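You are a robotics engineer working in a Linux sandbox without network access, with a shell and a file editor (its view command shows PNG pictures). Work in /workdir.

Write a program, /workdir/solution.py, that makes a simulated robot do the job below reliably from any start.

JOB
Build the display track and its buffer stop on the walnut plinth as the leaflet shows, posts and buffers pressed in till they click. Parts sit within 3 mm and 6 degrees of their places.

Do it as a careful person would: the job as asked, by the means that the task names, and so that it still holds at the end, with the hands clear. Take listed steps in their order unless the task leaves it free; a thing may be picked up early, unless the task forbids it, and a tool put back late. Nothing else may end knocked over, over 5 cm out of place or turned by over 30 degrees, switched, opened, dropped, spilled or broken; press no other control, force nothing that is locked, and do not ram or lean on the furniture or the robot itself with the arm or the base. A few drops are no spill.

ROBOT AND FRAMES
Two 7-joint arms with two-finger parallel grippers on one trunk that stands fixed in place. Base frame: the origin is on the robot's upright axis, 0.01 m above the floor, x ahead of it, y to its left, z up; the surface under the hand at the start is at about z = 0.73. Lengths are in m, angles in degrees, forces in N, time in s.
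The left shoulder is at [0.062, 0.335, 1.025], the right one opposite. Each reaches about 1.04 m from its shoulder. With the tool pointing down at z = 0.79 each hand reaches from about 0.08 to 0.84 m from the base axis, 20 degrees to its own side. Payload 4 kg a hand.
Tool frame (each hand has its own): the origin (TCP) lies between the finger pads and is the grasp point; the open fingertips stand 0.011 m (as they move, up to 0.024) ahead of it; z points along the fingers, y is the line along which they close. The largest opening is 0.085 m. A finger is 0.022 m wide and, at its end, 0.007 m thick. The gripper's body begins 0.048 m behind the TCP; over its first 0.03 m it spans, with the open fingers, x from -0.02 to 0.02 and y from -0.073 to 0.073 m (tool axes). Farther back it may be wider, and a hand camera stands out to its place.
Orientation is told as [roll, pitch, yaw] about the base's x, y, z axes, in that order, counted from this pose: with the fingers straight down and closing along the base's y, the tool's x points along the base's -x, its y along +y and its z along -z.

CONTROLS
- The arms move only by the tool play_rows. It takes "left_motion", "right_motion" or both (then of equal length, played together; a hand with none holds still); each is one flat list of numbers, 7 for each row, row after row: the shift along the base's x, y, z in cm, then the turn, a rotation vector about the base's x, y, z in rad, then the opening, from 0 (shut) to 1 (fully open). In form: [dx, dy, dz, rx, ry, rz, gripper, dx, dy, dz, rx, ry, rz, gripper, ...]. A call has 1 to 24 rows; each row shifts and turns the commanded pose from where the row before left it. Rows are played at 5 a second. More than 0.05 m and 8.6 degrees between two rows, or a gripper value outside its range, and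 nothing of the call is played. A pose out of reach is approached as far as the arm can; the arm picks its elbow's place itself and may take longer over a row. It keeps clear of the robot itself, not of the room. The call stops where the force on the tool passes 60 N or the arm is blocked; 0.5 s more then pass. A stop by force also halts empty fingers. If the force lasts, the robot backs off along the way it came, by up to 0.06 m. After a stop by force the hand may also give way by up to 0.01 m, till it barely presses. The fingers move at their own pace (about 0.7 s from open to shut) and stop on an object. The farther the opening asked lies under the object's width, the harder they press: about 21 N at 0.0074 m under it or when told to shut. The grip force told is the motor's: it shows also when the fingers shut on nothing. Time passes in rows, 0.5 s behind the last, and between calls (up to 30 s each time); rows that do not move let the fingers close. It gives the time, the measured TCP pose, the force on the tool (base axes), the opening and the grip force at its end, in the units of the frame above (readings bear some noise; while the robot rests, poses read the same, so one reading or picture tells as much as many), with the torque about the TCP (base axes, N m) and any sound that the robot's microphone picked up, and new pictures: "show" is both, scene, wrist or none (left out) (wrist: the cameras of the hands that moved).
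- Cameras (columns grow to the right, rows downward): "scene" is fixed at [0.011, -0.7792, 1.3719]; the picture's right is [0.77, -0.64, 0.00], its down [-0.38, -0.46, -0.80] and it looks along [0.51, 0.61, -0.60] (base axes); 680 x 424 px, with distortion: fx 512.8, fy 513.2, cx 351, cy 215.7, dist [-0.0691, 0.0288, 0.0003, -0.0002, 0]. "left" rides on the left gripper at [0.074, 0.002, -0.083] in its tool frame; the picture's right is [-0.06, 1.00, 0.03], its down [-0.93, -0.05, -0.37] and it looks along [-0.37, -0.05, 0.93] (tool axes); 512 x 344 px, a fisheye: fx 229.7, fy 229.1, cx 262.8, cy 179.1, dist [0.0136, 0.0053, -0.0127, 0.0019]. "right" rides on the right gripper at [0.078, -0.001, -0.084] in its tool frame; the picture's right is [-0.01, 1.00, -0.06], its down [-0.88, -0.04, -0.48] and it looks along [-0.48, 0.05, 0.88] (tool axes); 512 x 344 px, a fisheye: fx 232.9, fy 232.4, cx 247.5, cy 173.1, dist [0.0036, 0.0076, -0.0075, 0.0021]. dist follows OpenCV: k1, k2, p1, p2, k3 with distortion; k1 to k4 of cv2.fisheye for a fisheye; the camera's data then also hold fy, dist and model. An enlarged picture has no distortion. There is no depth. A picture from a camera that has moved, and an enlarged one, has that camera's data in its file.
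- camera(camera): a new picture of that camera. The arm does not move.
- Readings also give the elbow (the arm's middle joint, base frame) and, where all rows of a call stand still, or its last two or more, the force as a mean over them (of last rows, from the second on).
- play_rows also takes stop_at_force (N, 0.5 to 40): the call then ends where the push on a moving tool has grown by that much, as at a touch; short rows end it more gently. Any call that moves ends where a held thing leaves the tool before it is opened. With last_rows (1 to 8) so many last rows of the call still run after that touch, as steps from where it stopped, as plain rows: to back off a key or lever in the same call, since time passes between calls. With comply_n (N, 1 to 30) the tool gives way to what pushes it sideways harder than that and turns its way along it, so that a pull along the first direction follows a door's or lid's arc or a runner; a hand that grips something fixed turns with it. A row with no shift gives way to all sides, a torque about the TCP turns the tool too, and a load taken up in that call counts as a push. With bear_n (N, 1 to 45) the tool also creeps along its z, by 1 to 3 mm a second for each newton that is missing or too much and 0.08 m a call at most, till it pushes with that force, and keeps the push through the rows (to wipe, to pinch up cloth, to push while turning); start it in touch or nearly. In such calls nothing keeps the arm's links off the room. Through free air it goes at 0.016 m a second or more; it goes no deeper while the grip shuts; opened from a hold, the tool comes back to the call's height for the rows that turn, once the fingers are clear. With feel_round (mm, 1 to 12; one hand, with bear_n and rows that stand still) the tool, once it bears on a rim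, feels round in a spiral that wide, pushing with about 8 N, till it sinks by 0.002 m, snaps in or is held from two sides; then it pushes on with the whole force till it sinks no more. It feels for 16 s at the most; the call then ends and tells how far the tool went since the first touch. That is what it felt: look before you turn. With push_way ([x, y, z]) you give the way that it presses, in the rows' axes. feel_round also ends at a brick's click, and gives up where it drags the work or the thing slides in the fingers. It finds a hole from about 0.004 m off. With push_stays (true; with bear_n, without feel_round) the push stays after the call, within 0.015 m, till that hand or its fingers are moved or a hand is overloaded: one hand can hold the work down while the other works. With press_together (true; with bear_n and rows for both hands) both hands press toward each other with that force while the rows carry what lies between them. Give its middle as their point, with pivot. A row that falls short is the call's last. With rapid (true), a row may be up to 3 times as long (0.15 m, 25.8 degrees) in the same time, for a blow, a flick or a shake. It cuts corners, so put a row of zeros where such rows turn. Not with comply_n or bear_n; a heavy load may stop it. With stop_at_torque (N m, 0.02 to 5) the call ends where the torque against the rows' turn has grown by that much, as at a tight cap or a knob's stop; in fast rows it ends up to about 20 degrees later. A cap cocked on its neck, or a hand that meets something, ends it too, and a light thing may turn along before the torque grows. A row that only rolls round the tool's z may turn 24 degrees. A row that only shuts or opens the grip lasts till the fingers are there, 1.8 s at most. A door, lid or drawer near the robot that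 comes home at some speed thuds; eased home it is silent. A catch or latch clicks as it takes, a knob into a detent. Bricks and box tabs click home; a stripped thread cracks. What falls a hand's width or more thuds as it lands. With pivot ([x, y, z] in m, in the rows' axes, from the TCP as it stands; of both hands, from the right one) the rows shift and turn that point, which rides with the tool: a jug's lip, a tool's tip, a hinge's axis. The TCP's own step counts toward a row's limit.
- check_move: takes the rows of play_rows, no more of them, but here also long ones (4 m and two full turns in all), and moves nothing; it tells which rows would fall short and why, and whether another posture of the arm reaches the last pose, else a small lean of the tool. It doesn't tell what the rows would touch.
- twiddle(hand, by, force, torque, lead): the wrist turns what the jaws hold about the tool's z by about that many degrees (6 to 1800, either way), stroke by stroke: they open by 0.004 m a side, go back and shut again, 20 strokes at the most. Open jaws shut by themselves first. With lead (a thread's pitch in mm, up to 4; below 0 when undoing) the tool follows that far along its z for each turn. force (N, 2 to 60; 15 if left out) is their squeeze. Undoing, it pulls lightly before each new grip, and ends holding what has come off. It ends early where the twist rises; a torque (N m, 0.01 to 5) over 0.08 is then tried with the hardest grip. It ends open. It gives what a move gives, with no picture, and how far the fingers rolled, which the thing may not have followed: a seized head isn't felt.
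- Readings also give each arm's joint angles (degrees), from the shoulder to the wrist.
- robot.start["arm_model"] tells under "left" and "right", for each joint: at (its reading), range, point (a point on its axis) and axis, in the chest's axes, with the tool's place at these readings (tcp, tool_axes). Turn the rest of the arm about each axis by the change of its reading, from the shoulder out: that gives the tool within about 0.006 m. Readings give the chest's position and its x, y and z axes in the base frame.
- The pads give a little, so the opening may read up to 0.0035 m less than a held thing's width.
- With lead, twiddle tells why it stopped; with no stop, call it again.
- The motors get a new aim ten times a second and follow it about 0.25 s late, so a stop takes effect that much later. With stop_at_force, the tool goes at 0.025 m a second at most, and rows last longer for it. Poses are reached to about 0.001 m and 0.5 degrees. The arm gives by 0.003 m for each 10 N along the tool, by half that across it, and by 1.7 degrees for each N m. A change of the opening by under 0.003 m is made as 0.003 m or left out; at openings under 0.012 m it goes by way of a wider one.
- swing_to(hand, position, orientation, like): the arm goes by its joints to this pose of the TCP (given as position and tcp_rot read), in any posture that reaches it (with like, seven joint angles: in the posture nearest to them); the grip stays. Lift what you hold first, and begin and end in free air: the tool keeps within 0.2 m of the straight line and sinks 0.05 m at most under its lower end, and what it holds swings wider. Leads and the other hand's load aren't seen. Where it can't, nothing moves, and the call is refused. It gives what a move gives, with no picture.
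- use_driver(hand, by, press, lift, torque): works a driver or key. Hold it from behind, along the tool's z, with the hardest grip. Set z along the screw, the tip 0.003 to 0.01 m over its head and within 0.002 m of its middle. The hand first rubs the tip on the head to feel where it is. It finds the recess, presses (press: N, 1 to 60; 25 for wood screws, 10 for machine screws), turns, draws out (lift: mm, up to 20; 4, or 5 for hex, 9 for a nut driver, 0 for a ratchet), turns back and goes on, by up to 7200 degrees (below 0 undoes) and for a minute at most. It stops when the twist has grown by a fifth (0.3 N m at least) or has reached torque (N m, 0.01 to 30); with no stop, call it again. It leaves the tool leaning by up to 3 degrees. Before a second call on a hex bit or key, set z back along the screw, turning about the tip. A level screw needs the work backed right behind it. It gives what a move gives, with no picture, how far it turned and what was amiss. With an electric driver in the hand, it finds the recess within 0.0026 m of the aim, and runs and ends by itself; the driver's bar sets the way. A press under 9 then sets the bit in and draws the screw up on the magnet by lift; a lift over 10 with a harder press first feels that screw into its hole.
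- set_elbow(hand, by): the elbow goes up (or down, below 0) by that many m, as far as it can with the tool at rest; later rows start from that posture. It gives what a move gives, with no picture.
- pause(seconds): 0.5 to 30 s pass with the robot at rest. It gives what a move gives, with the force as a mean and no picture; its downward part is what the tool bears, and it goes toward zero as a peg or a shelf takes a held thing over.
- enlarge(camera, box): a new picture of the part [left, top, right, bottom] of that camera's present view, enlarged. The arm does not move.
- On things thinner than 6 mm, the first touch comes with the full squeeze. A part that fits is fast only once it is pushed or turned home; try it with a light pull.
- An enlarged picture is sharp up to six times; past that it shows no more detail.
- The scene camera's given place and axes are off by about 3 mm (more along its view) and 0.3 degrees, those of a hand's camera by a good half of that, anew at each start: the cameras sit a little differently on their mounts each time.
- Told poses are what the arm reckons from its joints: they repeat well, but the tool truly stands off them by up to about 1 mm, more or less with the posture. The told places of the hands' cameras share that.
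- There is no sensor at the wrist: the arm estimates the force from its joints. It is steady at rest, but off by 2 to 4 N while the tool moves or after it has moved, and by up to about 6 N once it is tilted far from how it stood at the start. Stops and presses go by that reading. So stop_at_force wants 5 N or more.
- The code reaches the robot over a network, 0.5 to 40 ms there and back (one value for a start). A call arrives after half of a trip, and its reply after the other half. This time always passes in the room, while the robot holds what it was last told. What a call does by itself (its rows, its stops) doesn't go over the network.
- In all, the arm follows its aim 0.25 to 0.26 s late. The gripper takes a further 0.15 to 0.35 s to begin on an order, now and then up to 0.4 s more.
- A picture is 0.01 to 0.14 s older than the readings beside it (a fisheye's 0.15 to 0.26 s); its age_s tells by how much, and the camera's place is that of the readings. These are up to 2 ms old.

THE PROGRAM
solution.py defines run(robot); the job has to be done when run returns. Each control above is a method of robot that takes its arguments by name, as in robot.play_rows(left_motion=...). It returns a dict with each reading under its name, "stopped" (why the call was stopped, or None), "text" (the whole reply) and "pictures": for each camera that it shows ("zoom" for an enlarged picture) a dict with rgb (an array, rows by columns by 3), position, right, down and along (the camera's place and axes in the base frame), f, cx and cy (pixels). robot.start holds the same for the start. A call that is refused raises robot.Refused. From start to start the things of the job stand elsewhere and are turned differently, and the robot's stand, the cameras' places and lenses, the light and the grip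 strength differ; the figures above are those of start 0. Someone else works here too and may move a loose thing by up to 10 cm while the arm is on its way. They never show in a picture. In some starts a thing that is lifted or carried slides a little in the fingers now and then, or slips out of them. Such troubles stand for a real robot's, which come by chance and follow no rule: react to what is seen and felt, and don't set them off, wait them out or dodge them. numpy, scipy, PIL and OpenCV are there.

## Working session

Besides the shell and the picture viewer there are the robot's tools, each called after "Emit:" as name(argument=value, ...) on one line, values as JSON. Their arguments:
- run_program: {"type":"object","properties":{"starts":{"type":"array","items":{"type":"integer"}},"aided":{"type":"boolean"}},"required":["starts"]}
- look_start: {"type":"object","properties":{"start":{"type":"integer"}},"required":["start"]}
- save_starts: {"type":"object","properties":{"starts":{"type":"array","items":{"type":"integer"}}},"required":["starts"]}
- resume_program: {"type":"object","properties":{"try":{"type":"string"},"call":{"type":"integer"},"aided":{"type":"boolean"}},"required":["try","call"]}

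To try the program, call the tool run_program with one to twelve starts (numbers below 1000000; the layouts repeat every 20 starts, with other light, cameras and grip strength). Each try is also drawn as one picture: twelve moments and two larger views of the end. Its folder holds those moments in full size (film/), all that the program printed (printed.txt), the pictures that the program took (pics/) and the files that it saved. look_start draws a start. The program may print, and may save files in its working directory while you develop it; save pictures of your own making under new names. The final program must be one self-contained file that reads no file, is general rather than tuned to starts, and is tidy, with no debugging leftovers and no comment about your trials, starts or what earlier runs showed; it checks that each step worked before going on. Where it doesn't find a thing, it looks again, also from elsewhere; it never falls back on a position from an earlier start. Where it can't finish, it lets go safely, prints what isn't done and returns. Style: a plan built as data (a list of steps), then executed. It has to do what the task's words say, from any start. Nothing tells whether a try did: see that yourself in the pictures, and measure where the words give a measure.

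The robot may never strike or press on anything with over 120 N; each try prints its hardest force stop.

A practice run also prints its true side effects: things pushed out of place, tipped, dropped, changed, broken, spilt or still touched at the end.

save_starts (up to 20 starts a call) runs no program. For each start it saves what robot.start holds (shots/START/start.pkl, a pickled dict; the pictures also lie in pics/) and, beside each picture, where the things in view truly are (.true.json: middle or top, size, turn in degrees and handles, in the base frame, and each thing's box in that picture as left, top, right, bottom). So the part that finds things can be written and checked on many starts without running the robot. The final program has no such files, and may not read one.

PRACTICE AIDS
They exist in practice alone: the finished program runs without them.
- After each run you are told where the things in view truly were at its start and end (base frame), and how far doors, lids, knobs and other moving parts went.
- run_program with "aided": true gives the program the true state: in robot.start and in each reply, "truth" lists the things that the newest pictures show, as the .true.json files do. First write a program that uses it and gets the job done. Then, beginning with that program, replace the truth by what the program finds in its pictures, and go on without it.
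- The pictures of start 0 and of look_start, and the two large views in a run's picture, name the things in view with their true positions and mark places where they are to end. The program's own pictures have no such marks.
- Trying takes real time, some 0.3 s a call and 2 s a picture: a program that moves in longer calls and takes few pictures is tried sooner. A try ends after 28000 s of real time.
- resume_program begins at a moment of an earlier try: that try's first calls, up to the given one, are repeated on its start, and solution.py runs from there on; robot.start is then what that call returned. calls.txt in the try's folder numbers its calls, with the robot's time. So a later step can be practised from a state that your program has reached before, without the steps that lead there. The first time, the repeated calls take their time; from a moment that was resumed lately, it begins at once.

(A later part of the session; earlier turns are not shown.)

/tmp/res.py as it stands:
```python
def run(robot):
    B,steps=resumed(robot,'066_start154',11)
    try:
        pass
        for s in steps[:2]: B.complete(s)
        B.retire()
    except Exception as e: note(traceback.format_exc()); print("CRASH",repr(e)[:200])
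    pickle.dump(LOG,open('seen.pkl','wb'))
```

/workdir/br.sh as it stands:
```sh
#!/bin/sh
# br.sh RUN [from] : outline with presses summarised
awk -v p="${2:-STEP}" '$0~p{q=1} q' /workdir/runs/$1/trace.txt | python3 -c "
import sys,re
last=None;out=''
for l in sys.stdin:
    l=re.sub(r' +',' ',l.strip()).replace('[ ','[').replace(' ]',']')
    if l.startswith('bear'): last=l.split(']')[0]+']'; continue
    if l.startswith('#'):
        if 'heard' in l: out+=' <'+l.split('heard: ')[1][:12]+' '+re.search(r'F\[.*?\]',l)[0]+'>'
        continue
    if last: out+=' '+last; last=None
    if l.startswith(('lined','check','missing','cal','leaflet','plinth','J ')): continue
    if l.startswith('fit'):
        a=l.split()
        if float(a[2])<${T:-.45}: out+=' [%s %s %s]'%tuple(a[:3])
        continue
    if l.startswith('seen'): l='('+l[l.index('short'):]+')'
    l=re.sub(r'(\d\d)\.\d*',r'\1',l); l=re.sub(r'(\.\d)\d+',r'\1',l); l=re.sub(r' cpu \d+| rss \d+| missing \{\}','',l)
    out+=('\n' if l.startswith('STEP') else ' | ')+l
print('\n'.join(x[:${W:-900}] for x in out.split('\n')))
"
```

Emit:
run_program(starts=[157,160,161,162,163,164,165,166])

```text
start 157: the program ran to its end; ended at 900 s after 697 calls; force stops 0; side effects: none; picture: runs/070_start157/film.png
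truly, at the start (base frame, m): walnut track plinth middle [0.563, 0.113, 0.752], turned -76.0 degrees; oak sleeper middle [0.631, 0.367, 0.75], turned 85.0 degrees; oak sleeper middle [0.402, 0.36, 0.75], turned 99.0 degrees; oak sleeper middle [0.495, -0.132, 0.75], turned -155.0 degrees; oak sleeper middle [0.513, 0.415, 0.75], turned -178.0 degrees; oak sleeper middle [0.51, 0.314, 0.75], turned -82.0 degrees; oak sleeper middle [0.63, 0.538, 0.75], turned -9.0 degrees; black rail middle [0.432, 0.051, 0.756], turned -76.0 degrees; black rail middle [0.466, 0.059, 0.756], turned -76.0 degrees; red stop beam middle [0.41, 0.462, 0.749], turned 86.0 degrees; brass stop lantern middle [0.82, -0.098, 0.76], turned -66.0 degrees; buffer stop post middle [0.671, -0.154, 0.784], turned 84.0 degrees; buffer stop post middle [0.723, -0.16, 0.784], turned 84.0 degrees; black buffer middle [0.47, -0.184, 0.75], turned -88.0 degrees; black buffer middle [0.834, -0.15, 0.75], turned 12.0 degrees; grooved rail holder middle [0.449, 0.055, 0.748], turned -76.0 degrees
truly, at the end (base frame, m): walnut track plinth middle [0.565, 0.114, 0.752], turned -75.0 degrees; oak sleeper middle [0.584, 0.041, 0.764], turned 105.0 degrees; oak sleeper middle [0.531, 0.24, 0.764], turned -75.0 degrees; oak sleeper middle [0.573, 0.081, 0.764], turned 105.0 degrees; oak sleeper middle [0.563, 0.121, 0.764], turned 105.0 degrees; oak sleeper middle [0.542, 0.2, 0.764], turned -75.0 degrees; oak sleeper middle [0.552, 0.161, 0.764], turned 105.0 degrees; black rail middle [0.525, 0.13, 0.774], turned -75.0 degrees; black rail middle [0.59, 0.148, 0.774], turned -75.0 degrees; red stop beam middle [0.594, 0.002, 0.816], turned -165.0 degrees; brass stop lantern middle [0.594, 0.002, 0.835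], turned -111.0 degrees; buffer stop post middle [0.644, 0.005, 0.788], turned -75.0 degrees; buffer stop post middle [0.55, -0.02, 0.788], turned -75.0 degrees; black buffer middle [0.618, 0.019, 0.816], turned -165.0 degrees; black buffer middle [0.564, 0.005, 0.816], turned -162.0 degrees; black pin cap middle [0.351, 0.617, 0.75], turned -134.0 degrees

start 160: the program ran to its end; ended at 990 s after 765 calls; force stops 0; side effects: none; picture: runs/070_start160/film.png
truly, at the start (base frame, m): walnut track plinth middle [0.501, -0.116, 0.741], turned -98.0 degrees; oak sleeper middle [0.406, 0.111, 0.738], turned -100.0 degrees; oak sleeper middle [0.481, 0.221, 0.738], turned -37.0 degrees; oak sleeper middle [0.532, 0.307, 0.738], turned 94.0 degrees; oak sleeper middle [0.369, 0.214, 0.738], turned 47.0 degrees; oak sleeper middle [0.399, 0.286, 0.738], turned 75.0 degrees; oak sleeper middle [0.722, 0.139, 0.738], turned 98.0 degrees; black rail middle [0.365, -0.056, 0.746], turned -98.0 degrees; black rail middle [0.404, -0.067, 0.746], turned -98.0 degrees; red stop beam middle [0.385, -0.458, 0.737], turned -43.0 degrees; brass stop lantern middle [0.708, -0.364, 0.75], turned -35.0 degrees; buffer stop post middle [0.49, -0.368, 0.777], turned 78.0 degrees; buffer stop post middle [0.548, -0.38, 0.777], turned 78.0 degrees; black buffer middle [0.437, -0.337, 0.739], turned -70.0 degrees; black buffer middle [0.342, -0.274, 0.739], turned -148.0 degrees; buffer parts holder middle [0.513, -0.403, 0.738], turned -102.0 degrees
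truly, at the end (base frame, m): walnut track plinth middle [0.502, -0.116, 0.741], turned -98.0 degrees; oak sleeper middle [0.51, -0.062, 0.754], turned 82.0 degrees; oak sleeper middle [0.516, -0.015, 0.754], turned 82.0 degrees; oak sleeper middle [0.496, -0.153, 0.754], turned -98.0 degrees; oak sleeper middle [0.503, -0.108, 0.754], turned 81.0 degrees; oak sleeper middle [0.523, 0.03, 0.754], turned 82.0 degrees; oak sleeper middle [0.489, -0.199, 0.754], turned -98.0 degrees; black rail middle [0.543, -0.092, 0.766], turned -98.0 degrees; black rail middle [0.468, -0.081, 0.766], turned -99.0 degrees; red stop beam middle [0.483, -0.244, 0.813], turned 172.0 degrees; brass stop lantern middle [0.483, -0.244, 0.835], turned 46.0 degrees; buffer stop post middle [0.535, -0.263, 0.781], turned -98.0 degrees; buffer stop post middle [0.427, -0.247, 0.781], turned -98.0 degrees; black buffer middle [0.453, -0.228, 0.813], turned 171.0 degrees; black buffer middle [0.516, -0.237, 0.813], turned -6.0 degrees; walnut piston crosshead middle [0.373, 0.587, 0.751], turned -60.0 degrees

start 161: the program ran to its end; ended at 827 s after 581 calls; force stops 0; side effects: none; picture: runs/070_start161/film.png
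truly, at the start (base frame, m): walnut track plinth middle [0.439, 0.038, 0.744], turned -78.0 degrees; oak sleeper middle [0.538, 0.383, 0.742], turned 32.0 degrees; oak sleeper middle [0.309, 0.286, 0.742], turned -125.0 degrees; oak sleeper middle [0.279, 0.472, 0.742], turned 73.0 degrees; oak sleeper middle [0.396, 0.41, 0.742], turned -7.0 degrees; oak sleeper middle [0.523, 0.463, 0.742], turned 89.0 degrees; oak sleeper middle [0.455, 0.282, 0.742], turned 39.0 degrees; black rail middle [0.3, 0.04, 0.749], turned -73.0 degrees; black rail middle [0.334, 0.051, 0.749], turned -73.0 degrees; red stop beam middle [0.412, -0.31, 0.741], turned 15.0 degrees; brass stop lantern middle [0.339, -0.108, 0.752], turned -72.0 degrees; buffer stop post middle [0.52, -0.215, 0.777], turned 101.0 degrees; buffer stop post middle [0.573, -0.205, 0.777], turned 101.0 degrees; black buffer middle [0.438, -0.177, 0.742], turned -21.0 degrees; black buffer middle [0.63, -0.301, 0.742], turned 161.0 degrees; display track leaflet middle [0.648, 0.074, 0.866], turned -79.0 degrees
truly, at the end (base frame, m): walnut track plinth middle [0.44, 0.038, 0.744], turned -78.0 degrees; oak sleeper middle [0.42, 0.128, 0.757], turned 102.0 degrees; oak sleeper middle [0.447, 0.004, 0.757], turned -78.0 degrees; oak sleeper middle [0.456, -0.037, 0.757], turned 102.0 degrees; oak sleeper middle [0.429, 0.087, 0.757], turned -78.0 degrees; oak sleeper middle [0.438, 0.045, 0.757], turned 102.0 degrees; oak sleeper middle [0.411, 0.169, 0.757], turned 102.0 degrees; black rail middle [0.4, 0.056, 0.767], turned -78.0 degrees; black rail middle [0.467, 0.072, 0.767], turned -78.0 degrees; red stop beam middle [0.465, -0.078, 0.81], turned -168.0 degrees; brass stop lantern middle [0.465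, -0.078, 0.83], turned -58.0 degrees; buffer stop post middle [0.515, -0.077, 0.781], turned -78.0 degrees; buffer stop post middle [0.418, -0.098, 0.781], turned -78.0 degrees; black buffer middle [0.49, -0.062, 0.81], turned 13.0 degrees; black buffer middle [0.434, -0.074, 0.81], turned 13.0 degrees; black pin cap middle [0.29, 0.553, 0.742], turned -127.0 degrees

start 162: the program ran to its end; ended at 1862 s after 1529 calls; force stops 0; side effects: tk buffer1 on the floor; picture: runs/070_start162/film.png
truly, at the start (base frame, m): walnut track plinth middle [0.598, 0.121, 0.759], turned -79.0 degrees; oak sleeper middle [0.529, 0.376, 0.757], turned -156.0 degrees; oak sleeper middle [0.528, -0.151, 0.757], turned -143.0 degrees; oak sleeper middle [0.424, 0.377, 0.757], turned -89.0 degrees; oak sleeper middle [0.39, 0.466, 0.757], turned -79.0 degrees; oak sleeper middle [0.52, 0.496, 0.757], turned 112.0 degrees; oak sleeper middle [0.712, 0.378, 0.757], turned -76.0 degrees; black rail middle [0.445, 0.049, 0.764], turned -70.0 degrees; black rail middle [0.482, 0.063, 0.764], turned -70.0 degrees; red stop beam middle [0.68, 0.456, 0.756], turned 6.0 degrees; brass stop lantern middle [0.848, -0.12, 0.768], turned -137.0 degrees; buffer stop post middle [0.646, -0.194, 0.795], turned 109.0 degrees; buffer stop post middle [0.701, -0.175, 0.795], turned 109.0 degrees; black buffer middle [0.596, -0.256, 0.757], turned -106.0 degrees; black buffer middle [0.546, -0.26, 0.757], turned 67.0 degrees; grooved rail holder middle [0.463, 0.056, 0.755], turned -70.0 degrees
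truly, at the end (base frame, m): walnut track plinth middle [0.6, 0.121, 0.759], turned -79.0 degrees; oak sleeper middle [0.598, 0.129, 0.772], turned -79.0 degrees; oak sleeper middle [0.607, 0.084, 0.772], turned 101.0 degrees; oak sleeper middle [0.571, 0.264, 0.772], turned 101.0 degrees; oak sleeper middle [0.581, 0.219, 0.772], turned -79.0 degrees; oak sleeper middle [0.589, 0.174, 0.772], turned -79.0 degrees; oak sleeper middle [0.616, 0.039, 0.772], turned -79.0 degrees; black rail middle [0.631, 0.158, 0.784], turned -79.0 degrees; black rail middle [0.557, 0.142, 0.784], turned -79.0 degrees; red stop beam middle [0.625, -0.006, 0.83], turned -169.0 degrees; brass stop lantern middle [0.848, -0.12, 0.768], turned -137.0 degrees; buffer stop post middle [0.68, -0.005, 0.799], turned -79.0 degrees; buffer stop post middle [0.574, -0.026, 0.799], turned -79.0 degrees; black buffer middle [0.653, 0.012, 0.83], turned -169.0 degrees; black pin cap middle [0.382, 0.565, 0.756], turned -65.0 degrees; black pin cap middle [0.295, 0.635, 0.756], turned -105.0 degrees
post 2: the fingertips did not meet the part
post 2: the post is not in its seat
buffer 2: no buffer was found
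buffer 2: no buffer was found
buffer 2: no buffer was found
Stopped: buffer 2 could not be fitted. Not done: buffer 2, lantern.

start 163: the program ran to its end; ended at 826 s after 583 calls; force stops 0; side effects: none; picture: runs/070_start163/film.png
truly, at the start (base frame, m): walnut track plinth middle [0.582, 0.114, 0.744], turned -83.0 degrees; oak sleeper middle [0.532, 0.519, 0.742], turned 2.0 degrees; oak sleeper middle [0.621, 0.555, 0.742], turned -174.0 degrees; oak sleeper middle [0.662, 0.502, 0.742], turned 9.0 degrees; oak sleeper middle [0.75, 0.331, 0.742], turned -86.0 degrees; oak sleeper middle [0.527, 0.382, 0.742], turned -50.0 degrees; oak sleeper middle [0.417, 0.497, 0.742], turned -9.0 degrees; black rail middle [0.419, 0.079, 0.749], turned -85.0 degrees; black rail middle [0.457, 0.082, 0.749], turned -85.0 degrees; red stop beam middle [0.454, -0.252, 0.741], turned -46.0 degrees; brass stop lantern middle [0.705, -0.296, 0.752], turned -145.0 degrees; buffer stop post middle [0.631, -0.16, 0.779], turned 76.0 degrees; buffer stop post middle [0.686, -0.173, 0.779], turned 76.0 degrees; black buffer middle [0.549, -0.261, 0.742], turned 152.0 degrees; black buffer middle [0.514, -0.137, 0.742], turned 20.0 degrees; buffer parts holder middle [0.652, -0.194, 0.742], turned -104.0 degrees
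truly, at the end (base frame, m): walnut track plinth middle [0.583, 0.112, 0.744], turned -82.0 degrees; oak sleeper middle [0.564, 0.252, 0.757], turned 98.0 degrees; oak sleeper middle [0.588, 0.076, 0.757], turned -82.0 degrees; oak sleeper middle [0.582, 0.12, 0.757], turned 98.0 degrees; oak sleeper middle [0.594, 0.032, 0.757], turned -82.0 degrees; oak sleeper middle [0.57, 0.208, 0.757], turned 98.0 degrees; oak sleeper middle [0.576, 0.164, 0.757], turned -82.0 degrees; black rail middle [0.616, 0.145, 0.768], turned -82.0 degrees; black rail middle [0.543, 0.135, 0.768], turned -82.0 degrees; red stop beam middle [0.601, -0.012, 0.814], turned -172.0 degrees; brass stop lantern middle [0.601, -0.012, 0.834], turned 42.0 degrees; buffer stop post middle [0.654, -0.015, 0.783], turned -82.0 degrees; buffer stop post middle [0.55, -0.029, 0.783], turned -82.0 degrees; black buffer middle [0.569, -0.005, 0.814], turned 8.0 degrees; black buffer middle [0.629, 0.003, 0.814], turned -174.0 degrees; black pin cap middle [0.483, 0.619, 0.741], turned -108.0 degrees

start 164: the program ran to its end; ended at 1024 s after 721 calls; force stops 0; side effects: none; picture: runs/070_start164/film.png
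truly, at the start (base frame, m): walnut track plinth middle [0.65, -0.141, 0.754], turned -97.0 degrees; oak sleeper middle [0.581, 0.145, 0.752], turned 83.0 degrees; oak sleeper middle [0.586, 0.1, 0.752], turned 90.0 degrees; oak sleeper middle [0.674, 0.223, 0.752], turned 59.0 degrees; oak sleeper middle [0.721, 0.104, 0.752], turned -117.0 degrees; oak sleeper middle [0.802, 0.211, 0.752], turned 124.0 degrees; oak sleeper middle [0.693, 0.346, 0.752], turned -101.0 degrees; black rail middle [0.505, -0.057, 0.759], turned -103.0 degrees; black rail middle [0.543, -0.065, 0.759], turned -103.0 degrees; red stop beam middle [0.424, -0.423, 0.751], turned -89.0 degrees; brass stop lantern middle [0.822, -0.407, 0.763], turned 61.0 degrees; buffer stop post middle [0.532, -0.392, 0.789], turned 66.0 degrees; buffer stop post middle [0.584, -0.415, 0.789], turned 66.0 degrees; black buffer middle [0.766, -0.513, 0.752], turned -127.0 degrees; black buffer middle [0.66, -0.35, 0.752], turned -141.0 degrees; buffer parts holder middle [0.547, -0.429, 0.752], turned -114.0 degrees
truly, at the end (base frame, m): walnut track plinth middle [0.65, -0.141, 0.754], turned -97.0 degrees; oak sleeper middle [0.661, -0.045, 0.767], turned -97.0 degrees; oak sleeper middle [0.666, -0.001, 0.767], turned -97.0 degrees; oak sleeper middle [0.656, -0.089, 0.767], turned 83.0 degrees; oak sleeper middle [0.646, -0.177, 0.767], turned -97.0 degrees; oak sleeper middle [0.651, -0.133, 0.767], turned 83.0 degrees; oak sleeper middle [0.64, -0.221, 0.767], turned -97.0 degrees; black rail middle [0.689, -0.116, 0.779], turned 83.0 degrees; black rail middle [0.617, -0.109, 0.779], turned -97.0 degrees; red stop beam middle [0.635, -0.265, 0.824], turned 173.0 degrees; brass stop lantern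 middle [0.635, -0.265, 0.845], turned -66.0 degrees; buffer stop post middle [0.686, -0.281, 0.793], turned -97.0 degrees; buffer stop post middle [0.582, -0.269, 0.793], turned -97.0 degrees; black buffer middle [0.667, -0.257, 0.824], turned -4.0 degrees; black buffer middle [0.607, -0.25, 0.824], turned -6.0 degrees; buffer parts holder middle [0.546, -0.429, 0.752], turned -114.0 degrees

start 165: the program ran to its end; ended at 1925 s after 1228 calls; force stops 0; side effects: none; picture: runs/070_start165/film.png
truly, at the start (base frame, m): walnut track plinth middle [0.544, 0.127, 0.748], turned -76.0 degrees; oak sleeper middle [0.405, 0.362, 0.746], turned 25.0 degrees; oak sleeper middle [0.347, 0.36, 0.746], turned 37.0 degrees; oak sleeper middle [0.52, 0.533, 0.746], turned -125.0 degrees; oak sleeper middle [0.355, 0.537, 0.746], turned -65.0 degrees; oak sleeper middle [0.573, 0.456, 0.746], turned -45.0 degrees; oak sleeper middle [0.471, -0.16, 0.746], turned 77.0 degrees; black rail middle [0.629, 0.145, 0.747], turned 104.0 degrees; black rail middle [0.426, 0.126, 0.753], turned -86.0 degrees; red stop beam middle [0.382, 0.481, 0.745], turned -155.0 degrees; brass stop lantern middle [0.714, -0.076, 0.756], turned 102.0 degrees; buffer stop post middle [0.584, -0.14, 0.781], turned 104.0 degrees; buffer stop post middle [0.636, -0.127, 0.781], turned 105.0 degrees; black buffer middle [0.511, -0.068, 0.746], turned 6.0 degrees; black buffer middle [0.705, -0.131, 0.746], turned -50.0 degrees; grooved rail holder middle [0.408, 0.124, 0.744], turned -86.0 degrees
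truly, at the end (base frame, m): walnut track plinth middle [0.545, 0.127, 0.748], turned -76.0 degrees; oak sleeper middle [0.512, 0.257, 0.761], turned 104.0 degrees; oak sleeper middle [0.563, 0.053, 0.761], turned 104.0 degrees; oak sleeper middle [0.533, 0.175, 0.761], turned -76.0 degrees; oak sleeper middle [0.543, 0.135, 0.761], turned 104.0 degrees; oak sleeper middle [0.522, 0.216, 0.761], turned 104.0 degrees; oak sleeper middle [0.553, 0.094, 0.761], turned 104.0 degrees; black rail middle [0.505, 0.146, 0.771], turned 104.0 degrees; black rail middle [0.571, 0.161, 0.771], turned -76.0 degrees; red stop beam middle [0.574, 0.013, 0.814], turned -166.0 degrees; brass stop lantern middle [0.543, 0.018, 0.764], turned 158.0 degrees; buffer stop post middle [0.528, -0.008, 0.785], turned -76.0 degrees; buffer stop post middle [0.624, 0.016, 0.785], turned -76.0 degrees; black buffer middle [0.543, 0.017, 0.814], turned 23.0 degrees; black buffer middle [0.599, 0.031, 0.814], turned -167.0 degrees; black pin cap middle [0.315, 0.614, 0.746], turned -137.0 degrees
rail 2: no hand can reach there
rail 2: no rail could be taken the right way
lantern: the lantern slipped out of the fingers
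solution.py:2189: UserWarning: Gimbal lock detected. Setting third angle to zero since it is not possible to uniquely determine all angles.
  plan_note(transfer, parts, seat)
lantern: the fingers did not get hold of the part
lantern: the fingers did not get hold of the part
lantern: the fingers did not get hold of the part
lantern: the lantern slipped out of the fingers
lantern: the lantern is wedged
lantern: the lantern is wedged
lantern: the lantern is wedged
lantern: the lantern is wedged
Stopped: lantern could not be fitted. Not done: lantern.

start 166: the program ran to its end; ended at 1318 s after 812 calls; force stops 0; side effects: none; picture: runs/070_start166/film.png
truly, at the start (base frame, m): walnut track plinth middle [0.526, 0.06, 0.754], turned -86.0 degrees; oak sleeper middle [0.405, 0.326, 0.752], turned -87.0 degrees; oak sleeper middle [0.446, 0.259, 0.752], turned 77.0 degrees; oak sleeper middle [0.343, 0.422, 0.752], turned -178.0 degrees; oak sleeper middle [0.486, 0.537, 0.752], turned -75.0 degrees; oak sleeper middle [0.653, 0.383, 0.752], turned -81.0 degrees; oak sleeper middle [0.541, 0.403, 0.752], turned 19.0 degrees; black rail middle [0.309, 0.098, 0.753], turned 94.0 degrees; black rail middle [0.404, 0.085, 0.758], turned -76.0 degrees; red stop beam middle [0.386, -0.174, 0.751], turned -111.0 degrees; brass stop lantern middle [0.382, -0.074, 0.762], turned 97.0 degrees; buffer stop post middle [0.61, -0.189, 0.786], turned 67.0 degrees; buffer stop post middle [0.658, -0.209, 0.786], turned 67.0 degrees; black buffer middle [0.471, -0.229, 0.752], turned -101.0 degrees; black buffer middle [0.453, -0.302, 0.752], turned -163.0 degrees; grooved rail holder middle [0.387, 0.08, 0.75], turned -76.0 degrees
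truly, at the end (base frame, m): walnut track plinth middle [0.527, 0.06, 0.754], turned -86.0 degrees; oak sleeper middle [0.526, 0.067, 0.766], turned -86.0 degrees; oak sleeper middle [0.521, 0.149, 0.766], turned 94.0 degrees; oak sleeper middle [0.524, 0.109, 0.766], turned 94.0 degrees; oak sleeper middle [0.468, 0.318, 0.752], turned -86.0 degrees; oak sleeper middle [0.518, 0.19, 0.766], turned 94.0 degrees; oak sleeper middle [0.529, 0.027, 0.766], turned 94.0 degrees; black rail middle [0.309, 0.098, 0.753], turned 94.0 degrees; black rail middle [0.404, 0.085, 0.758], turned -76.0 degrees; red stop beam middle [0.386, -0.174, 0.751], turned -111.0 degrees; brass stop lantern middle [0.382, -0.074, 0.762], turned 97.0 degrees; buffer stop post middle [0.61, -0.189, 0.786], turned 67.0 degrees; buffer stop post middle [0.658, -0.209, 0.786], turned 67.0 degrees; black buffer middle [0.471, -0.229, 0.752], turned -101.0 degrees; black buffer middle [0.453, -0.302, 0.752], turned -163.0 degrees; black pin cap middle [0.298, 0.655, 0.752], turned -28.0 degrees
sleeper 5: the sleeper slipped out of the fingers
sleeper 5: the sleeper does not go into its seat
sleeper 5: the sleeper does not go into its seat
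sleeper 5: the sleeper does not go into its seat
sleeper 5: the sleeper does not go into its seat
sleeper 5: the sleeper does not go into its seat
sleeper 5: the sleeper does not go into its seat
sleeper 5: the sleeper does not go into its seat
sleeper 5: the sleeper does not go into its seat
Stopped: sleeper 5 could not be fitted. Not done: sleeper 5, sleeper 6, rail 1, rail 2, post 1, post 2, beam, buffer 1, buffer 2, lantern.
```

```bash
cd /workdir && ./sm.sh 070; for d in runs/070*; do grep "^STEP" $d/trace.txt | sed -n '1p;$p' | grep -o "cpu [0-9]* rss [0-9]*" | tr '\n' ' '; echo; done
```

```text
== 070_start157 4 snaps 0 thuds 0 blocked
  post 1@8/299: P *15N (2.1 1.4)
  post 2@9/332: P *17N (0.9 0.8)
  buffer 1@11/404: P 0.7 2.2 5.2 (2.7 0.5) SQ *25N (0.2 0.6)
  buffer 2@13/548: S f P 0.7 2.7 *21N (0.1 0.4)
== 070_start160 4 snaps 0 thuds 0 blocked
  post 1@8/246: P *11N (1.3 1.0)
  post 2@9/279: P noroute *15N (0.6 1.7)
  beam@10/329: M noroute (2.2 2.6) (0.2 0.5)
  buffer 1@11/400: P 0.9 3.8 5.2 (4.1 0.5) SQ *39N (1.0 0.7) (0.2 0.4)
  buffer 2@13/569: S f P 0.9 4.1 5.5 (3.7 1.2) SQ *36N (0.3 1.0)
== 070_start161 4 snaps 0 thuds 0 blocked
  post 1@8/252: P *10N (1.1 0.5)
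  post 2@9/284: P *7N (1.2 1.3)
  beam@10/317: M (4.3 0.2) (3.2 2.7) (0.0 1.2)
  buffer 1@11/377: P 1.7 *13N (1.0 1.0) (0.3 0.7)
  buffer 2@12/456: S f P 0.9 5.8 *11N (0.4 0.2)
== 070_start162 3 snaps 1 thuds 0 blocked
  post 1@8/251: P *21N (1.7 1.4)
  post 2@9/286: P caught the post sits askew in the fingers (8.5 1.7) the fingertips did not meet the part
  post 2@10/345: (8.4 3.3) (7.4 6.5) the post is not in its seat
  post 2@11/356: f M *24N (0.9 0.5)
  buffer 1@14/474: P f S f P noroute 1.0 5.0 *15N (0.5 0.5)
== 070_start163 4 snaps 0 thuds 0 blocked
  post 1@8/253: P *14N (1.3 0.3)
  post 2@9/285: P *21N (1.4 1.2)
  buffer 1@11/361: P 2.0 5.4 *12N (0.6 0.5)
  buffer 2@12/446: S f P 1.1 5.0 *12N (0.2 0.7)
== 070_start164 4 snaps 0 thuds 0 blocked
  post 1@8/258: P *31N (0.2 1.6)
  post 2@9/292: P *26N (1.1 1.2)
  buffer 1@11/371: S f P 0.8 3.1 6.3 (2.2 0.3) SQ *35N (0.5 0.9)
  buffer 2@14/572: S f P suppressed no hand can look there 0.6 3.6 *25N (0.3 0.6)
== 070_start165 4 snaps 1 thuds 0 blocked
  rail 2@7/282: DRAG f DRAG no hand can reach there
  rail 2@9/304: f DRAG f DRAG f DRAG f DRAG f DRAG f DRAG no rail could be taken the right way
  rail 2@16/432: f P (1.1 1.4) (0.7 0.5)
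  post 1@18/476: P *15N (1.4 1.5)
  post 2@19/510: P *14N (1.0 1.1)
  buffer 1@21/580: S f P 0.9 3.0 *17N (0.8 0.9)
  buffer 2@23/699: S f P 1.6 4.2 *18N (0.1 0.8)
  lantern@26/838: f DRAG f S the fingers did not get hold of the part
  lantern@29/876: f S the fingers did not get hold of the part
  lantern@31/897: f DRAG f S the fingers did not get hold of the part
  lantern@34/937: f DRAG f S f P noroute the lantern slipped out of the fingers
  lantern@38/1016: f DRAG the lantern is wedged
  lantern@40/1059: f DRAG the lantern is wedged
  lantern@42/1136: f DRAG the lantern is wedged
  lantern@44/1156: f DRAG the lantern is wedged lantern could not be fitted. Not done: lantern.
== 070_start166 0 snaps 0 thuds 0 blocked
  sleeper 5@5/184: f P the sleeper does not go into its seat
  sleeper 5@7/268: f P f P the sleeper does not go into its seat
  sleeper 5@10/363: f P the sleeper does not go into its seat
  sleeper 5@12/438: f P the sleeper does not go into its seat
  sleeper 5@14/513: f P the sleeper does not go into its seat
  sleeper 5@16/589: f P the sleeper does not go into its seat
  sleeper 5@18/664: f P the sleeper does not go into its seat
  sleeper 5@20/739: f P the sleeper does not go into its seat sleeper 5 could not be fitted. Not done: sleeper 5, sleeper 6, rail 1, rail 2, post 1, post 2, beam, buffer 1, buffer 2, lantern.
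cpu 62 rss 379 cpu 112 rss 379 
cpu 40 rss 315 cpu 91 rss 315 
cpu 43 rss 364 cpu 97 rss 364 
cpu 38 rss 334 cpu 370 rss 521 
cpu 42 rss 367 cpu 84 rss 367 
cpu 30 rss 308 cpu 257 rss 316 
cpu 49 rss 317 cpu 784 rss 370 
cpu 37 rss 346 cpu 85 rss 346 
```

```bash
cd /workdir && ls && wc -l src/* && cat sm.sh br.sh res.sh mk.sh && ./sm.sh 070
```

```text
be.sh
br.sh
dev
lay.py
mk.sh
mont.py
pics
res.sh
runs
shots
sm.sh
solution.py
src
src_bak016
src_bak020
src_bak024
src_bak040
src_bak051
src_bak057
src_bak060
src_bak065
start0
tr.sh
trace.txt
tv.sh
xs.sh
   114 src/00_head.py
   255 src/10_shapes.py
   132 src/15_kit.py
   277 src/20_vision.py
   239 src/30_arm.py
   168 src/40_bench.py
   349 src/50_planner.py
   262 src/60_search.py
   242 src/65_scout.py
   540 src/70_builder.py
  2578 total
#!/bin/sh
# sm.sh RUNNO : only the notable events of each start
for d in /workdir/runs/$1_*; do r=$(basename $d); echo "== $r $(grep -c snap $d/trace.txt) snaps $(grep -c thud $d/trace.txt) thuds $(grep -c blocked $d/trace.txt) blocked"
W=9000 T=-1 /workdir/br.sh $r | python3 -c "
import sys,re
for l in sys.stdin:
    p=[x.strip() for x in l.split('|')]
    if not p[0].startswith('STEP'): continue
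    name=re.match(r'STEP (.*?) call (\d+) state (\d+)',p[0]); ev=[]
    for x in p[1:]:
        f=re.search(r'<snap.*?F\[(.*?)\]',x)
        if x.startswith(('PRINT','caught','suppressed')): ev.append(re.sub(r'PRINT [^:]*: | bear.*','',x))
        elif x.startswith('NO ROUTE'): ev.append('noroute')
        elif x.startswith('PLAN none'): ev.append('DRAG')
        elif x.startswith('PLAN'): ev.append('M' if 'MEET' in x else 'S' if 'STOP' in x else 'P')
        elif x.startswith('peg in'): ev.append(x.split()[2])
        elif x.startswith('SQUEEZE'): ev.append('SQ')
        elif x.startswith('FOUND'): ev.append('f')
        elif x.startswith('(short'): a=x.split(); ev.append('(%s %s'%(a[1],a[3]))
        if f: ev.append('*%.0fN'%sum(float(v)**2 for v in f[1].split())**.5)
    if len(ev)>2: print(' ',name[1]+'@%s/%s:'%(name[3],name[2]),' '.join(ev))
"; done
#!/bin/sh
# br.sh RUN [from] : outline with presses summarised
awk -v p="${2:-STEP}" '$0~p{q=1} q' /workdir/runs/$1/trace.txt | python3 -c "
import sys,re
last=None;out=''
for l in sys.stdin:
    l=re.sub(r' +',' ',l.strip()).replace('[ ','[').replace(' ]',']')
    if l.startswith('bear'): last=l.split(']')[0]+']'; continue
    if l.startswith('#'):
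        if 'heard' in l: out+=' <'+l.split('heard: ')[1][:12]+' '+re.search(r'F\[.*?\]',l)[0]+'>'
        continue
    if last: out+=' '+last; last=None
    if l.startswith(('lined','check','missing','cal','leaflet','plinth','J ')): continue
    if l.startswith('fit'):
        a=l.split()
        if float(a[2])<${T:-.45}: out+=' [%s %s %s]'%tuple(a[:3])
        continue
    if l.startswith('seen'): l='('+l[l.index('short'):]+')'
    l=re.sub(r'(\d\d)\.\d*',r'\1',l); l=re.sub(r'(\.\d)\d+',r'\1',l); l=re.sub(r' cpu \d+| rss \d+| missing \{\}','',l)
    out+=('\n' if l.startswith('STEP') else ' | ')+l
print('\n'.join(x[:${W:-900}] for x in out.split('\n')))
"
#!/bin/sh
# res.sh RUNDIR STATE NSTEPS [extra python before]
cat > /tmp/res.py <<X
def run(robot):
    B,steps=resumed(robot,'$1',$2)
    try:
        ${4:-pass}
        for s in steps[:$3]: B.complete(s)
        B.retire()
    except Exception as e: note(traceback.format_exc()); print("CRASH",repr(e)[:200])
    pickle.dump(LOG,open('seen.pkl','wb'))
X
/workdir/mk.sh /tmp/res.py
#!/bin/sh
cd /workdir; cat src/*.py dev/trace.py dev/e6.py "$@" > solution.py; python3 -c "import solution"
== 070_start157 4 snaps 0 thuds 0 blocked
  post 1@8/299: P *15N (2.1 1.4)
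  post 2@9/332: P *17N (0.9 0.8)
  buffer 1@11/404: P 0.7 2.2 5.2 (2.7 0.5) SQ *25N (0.2 0.6)
  buffer 2@13/548: S f P 0.7 2.7 *21N (0.1 0.4)
== 070_start160 4 snaps 0 thuds 0 blocked
  post 1@8/246: P *11N (1.3 1.0)
  post 2@9/279: P noroute *15N (0.6 1.7)
  beam@10/329: M noroute (2.2 2.6) (0.2 0.5)
  buffer 1@11/400: P 0.9 3.8 5.2 (4.1 0.5) SQ *39N (1.0 0.7) (0.2 0.4)
  buffer 2@13/569: S f P 0.9 4.1 5.5 (3.7 1.2) SQ *36N (0.3 1.0)
== 070_start161 4 snaps 0 thuds 0 blocked
  post 1@8/252: P *10N (1.1 0.5)
  post 2@9/284: P *7N (1.2 1.3)
  beam@10/317: M (4.3 0.2) (3.2 2.7) (0.0 1.2)
  buffer 1@11/377: P 1.7 *13N (1.0 1.0) (0.3 0.7)
  buffer 2@12/456: S f P 0.9 5.8 *11N (0.4 0.2)
== 070_start162 3 snaps 1 thuds 0 blocked
  post 1@8/251: P *21N (1.7 1.4)
  post 2@9/286: P caught the post sits askew in the fingers (8.5 1.7) the fingertips did not meet the part
  post 2@10/345: (8.4 3.3) (7.4 6.5) the post is not in its seat
  post 2@11/356: f M *24N (0.9 0.5)
  buffer 1@14/474: P f S f P noroute 1.0 5.0 *15N (0.5 0.5)
== 070_start163 4 snaps 0 thuds 0 blocked
  post 1@8/253: P *14N (1.3 0.3)
  post 2@9/285: P *21N (1.4 1.2)
  buffer 1@11/361: P 2.0 5.4 *12N (0.6 0.5)
  buffer 2@12/446: S f P 1.1 5.0 *12N (0.2 0.7)
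== 070_start164 4 snaps 0 thuds 0 blocked
  post 1@8/258: P *31N (0.2 1.6)
  post 2@9/292: P *26N (1.1 1.2)
  buffer 1@11/371: S f P 0.8 3.1 6.3 (2.2 0.3) SQ *35N (0.5 0.9)
  buffer 2@14/572: S f P suppressed no hand can look there 0.6 3.6 *25N (0.3 0.6)
== 070_start165 4 snaps 1 thuds 0 blocked
  rail 2@7/282: DRAG f DRAG no hand can reach there
  rail 2@9/304: f DRAG f DRAG f DRAG f DRAG f DRAG f DRAG no rail could be taken the right way
  rail 2@16/432: f P (1.1 1.4) (0.7 0.5)
  post 1@18/476: P *15N (1.4 1.5)
  post 2@19/510: P *14N (1.0 1.1)
  buffer 1@21/580: S f P 0.9 3.0 *17N (0.8 0.9)
  buffer 2@23/699: S f P 1.6 4.2 *18N (0.1 0.8)
  lantern@26/838: f DRAG f S the fingers did not get hold of the part
  lantern@29/876: f S the fingers did not get hold of the part
  lantern@31/897: f DRAG f S the fingers did not get hold of the part
  lantern@34/937: f DRAG f S f P noroute the lantern slipped out of the fingers
  lantern@38/1016: f DRAG the lantern is wedged
  lantern@40/1059: f DRAG the lantern is wedged
  lantern@42/1136: f DRAG the lantern is wedged
  lantern@44/1156: f DRAG the lantern is wedged lantern could not be fitted. Not done: lantern.
== 070_start166 0 snaps 0 thuds 0 blocked
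  sleeper 5@5/184: f P the sleeper does not go into its seat
  sleeper 5@7/268: f P f P the sleeper does not go into its seat
  sleeper 5@10/363: f P the sleeper does not go into its seat
  sleeper 5@12/438: f P the sleeper does not go into its seat
  sleeper 5@14/513: f P the sleeper does not go into its seat
  sleeper 5@16/589: f P the sleeper does not go into its seat
  sleeper 5@18/664: f P the sleeper does not go into its seat
  sleeper 5@20/739: f P the sleeper does not go into its seat sleeper 5 could not be fitted. Not done: sleeper 5, sleeper 6, rail 1, rail 2, post 1, post 2, beam, buffer 1, buffer 2, lantern.
```

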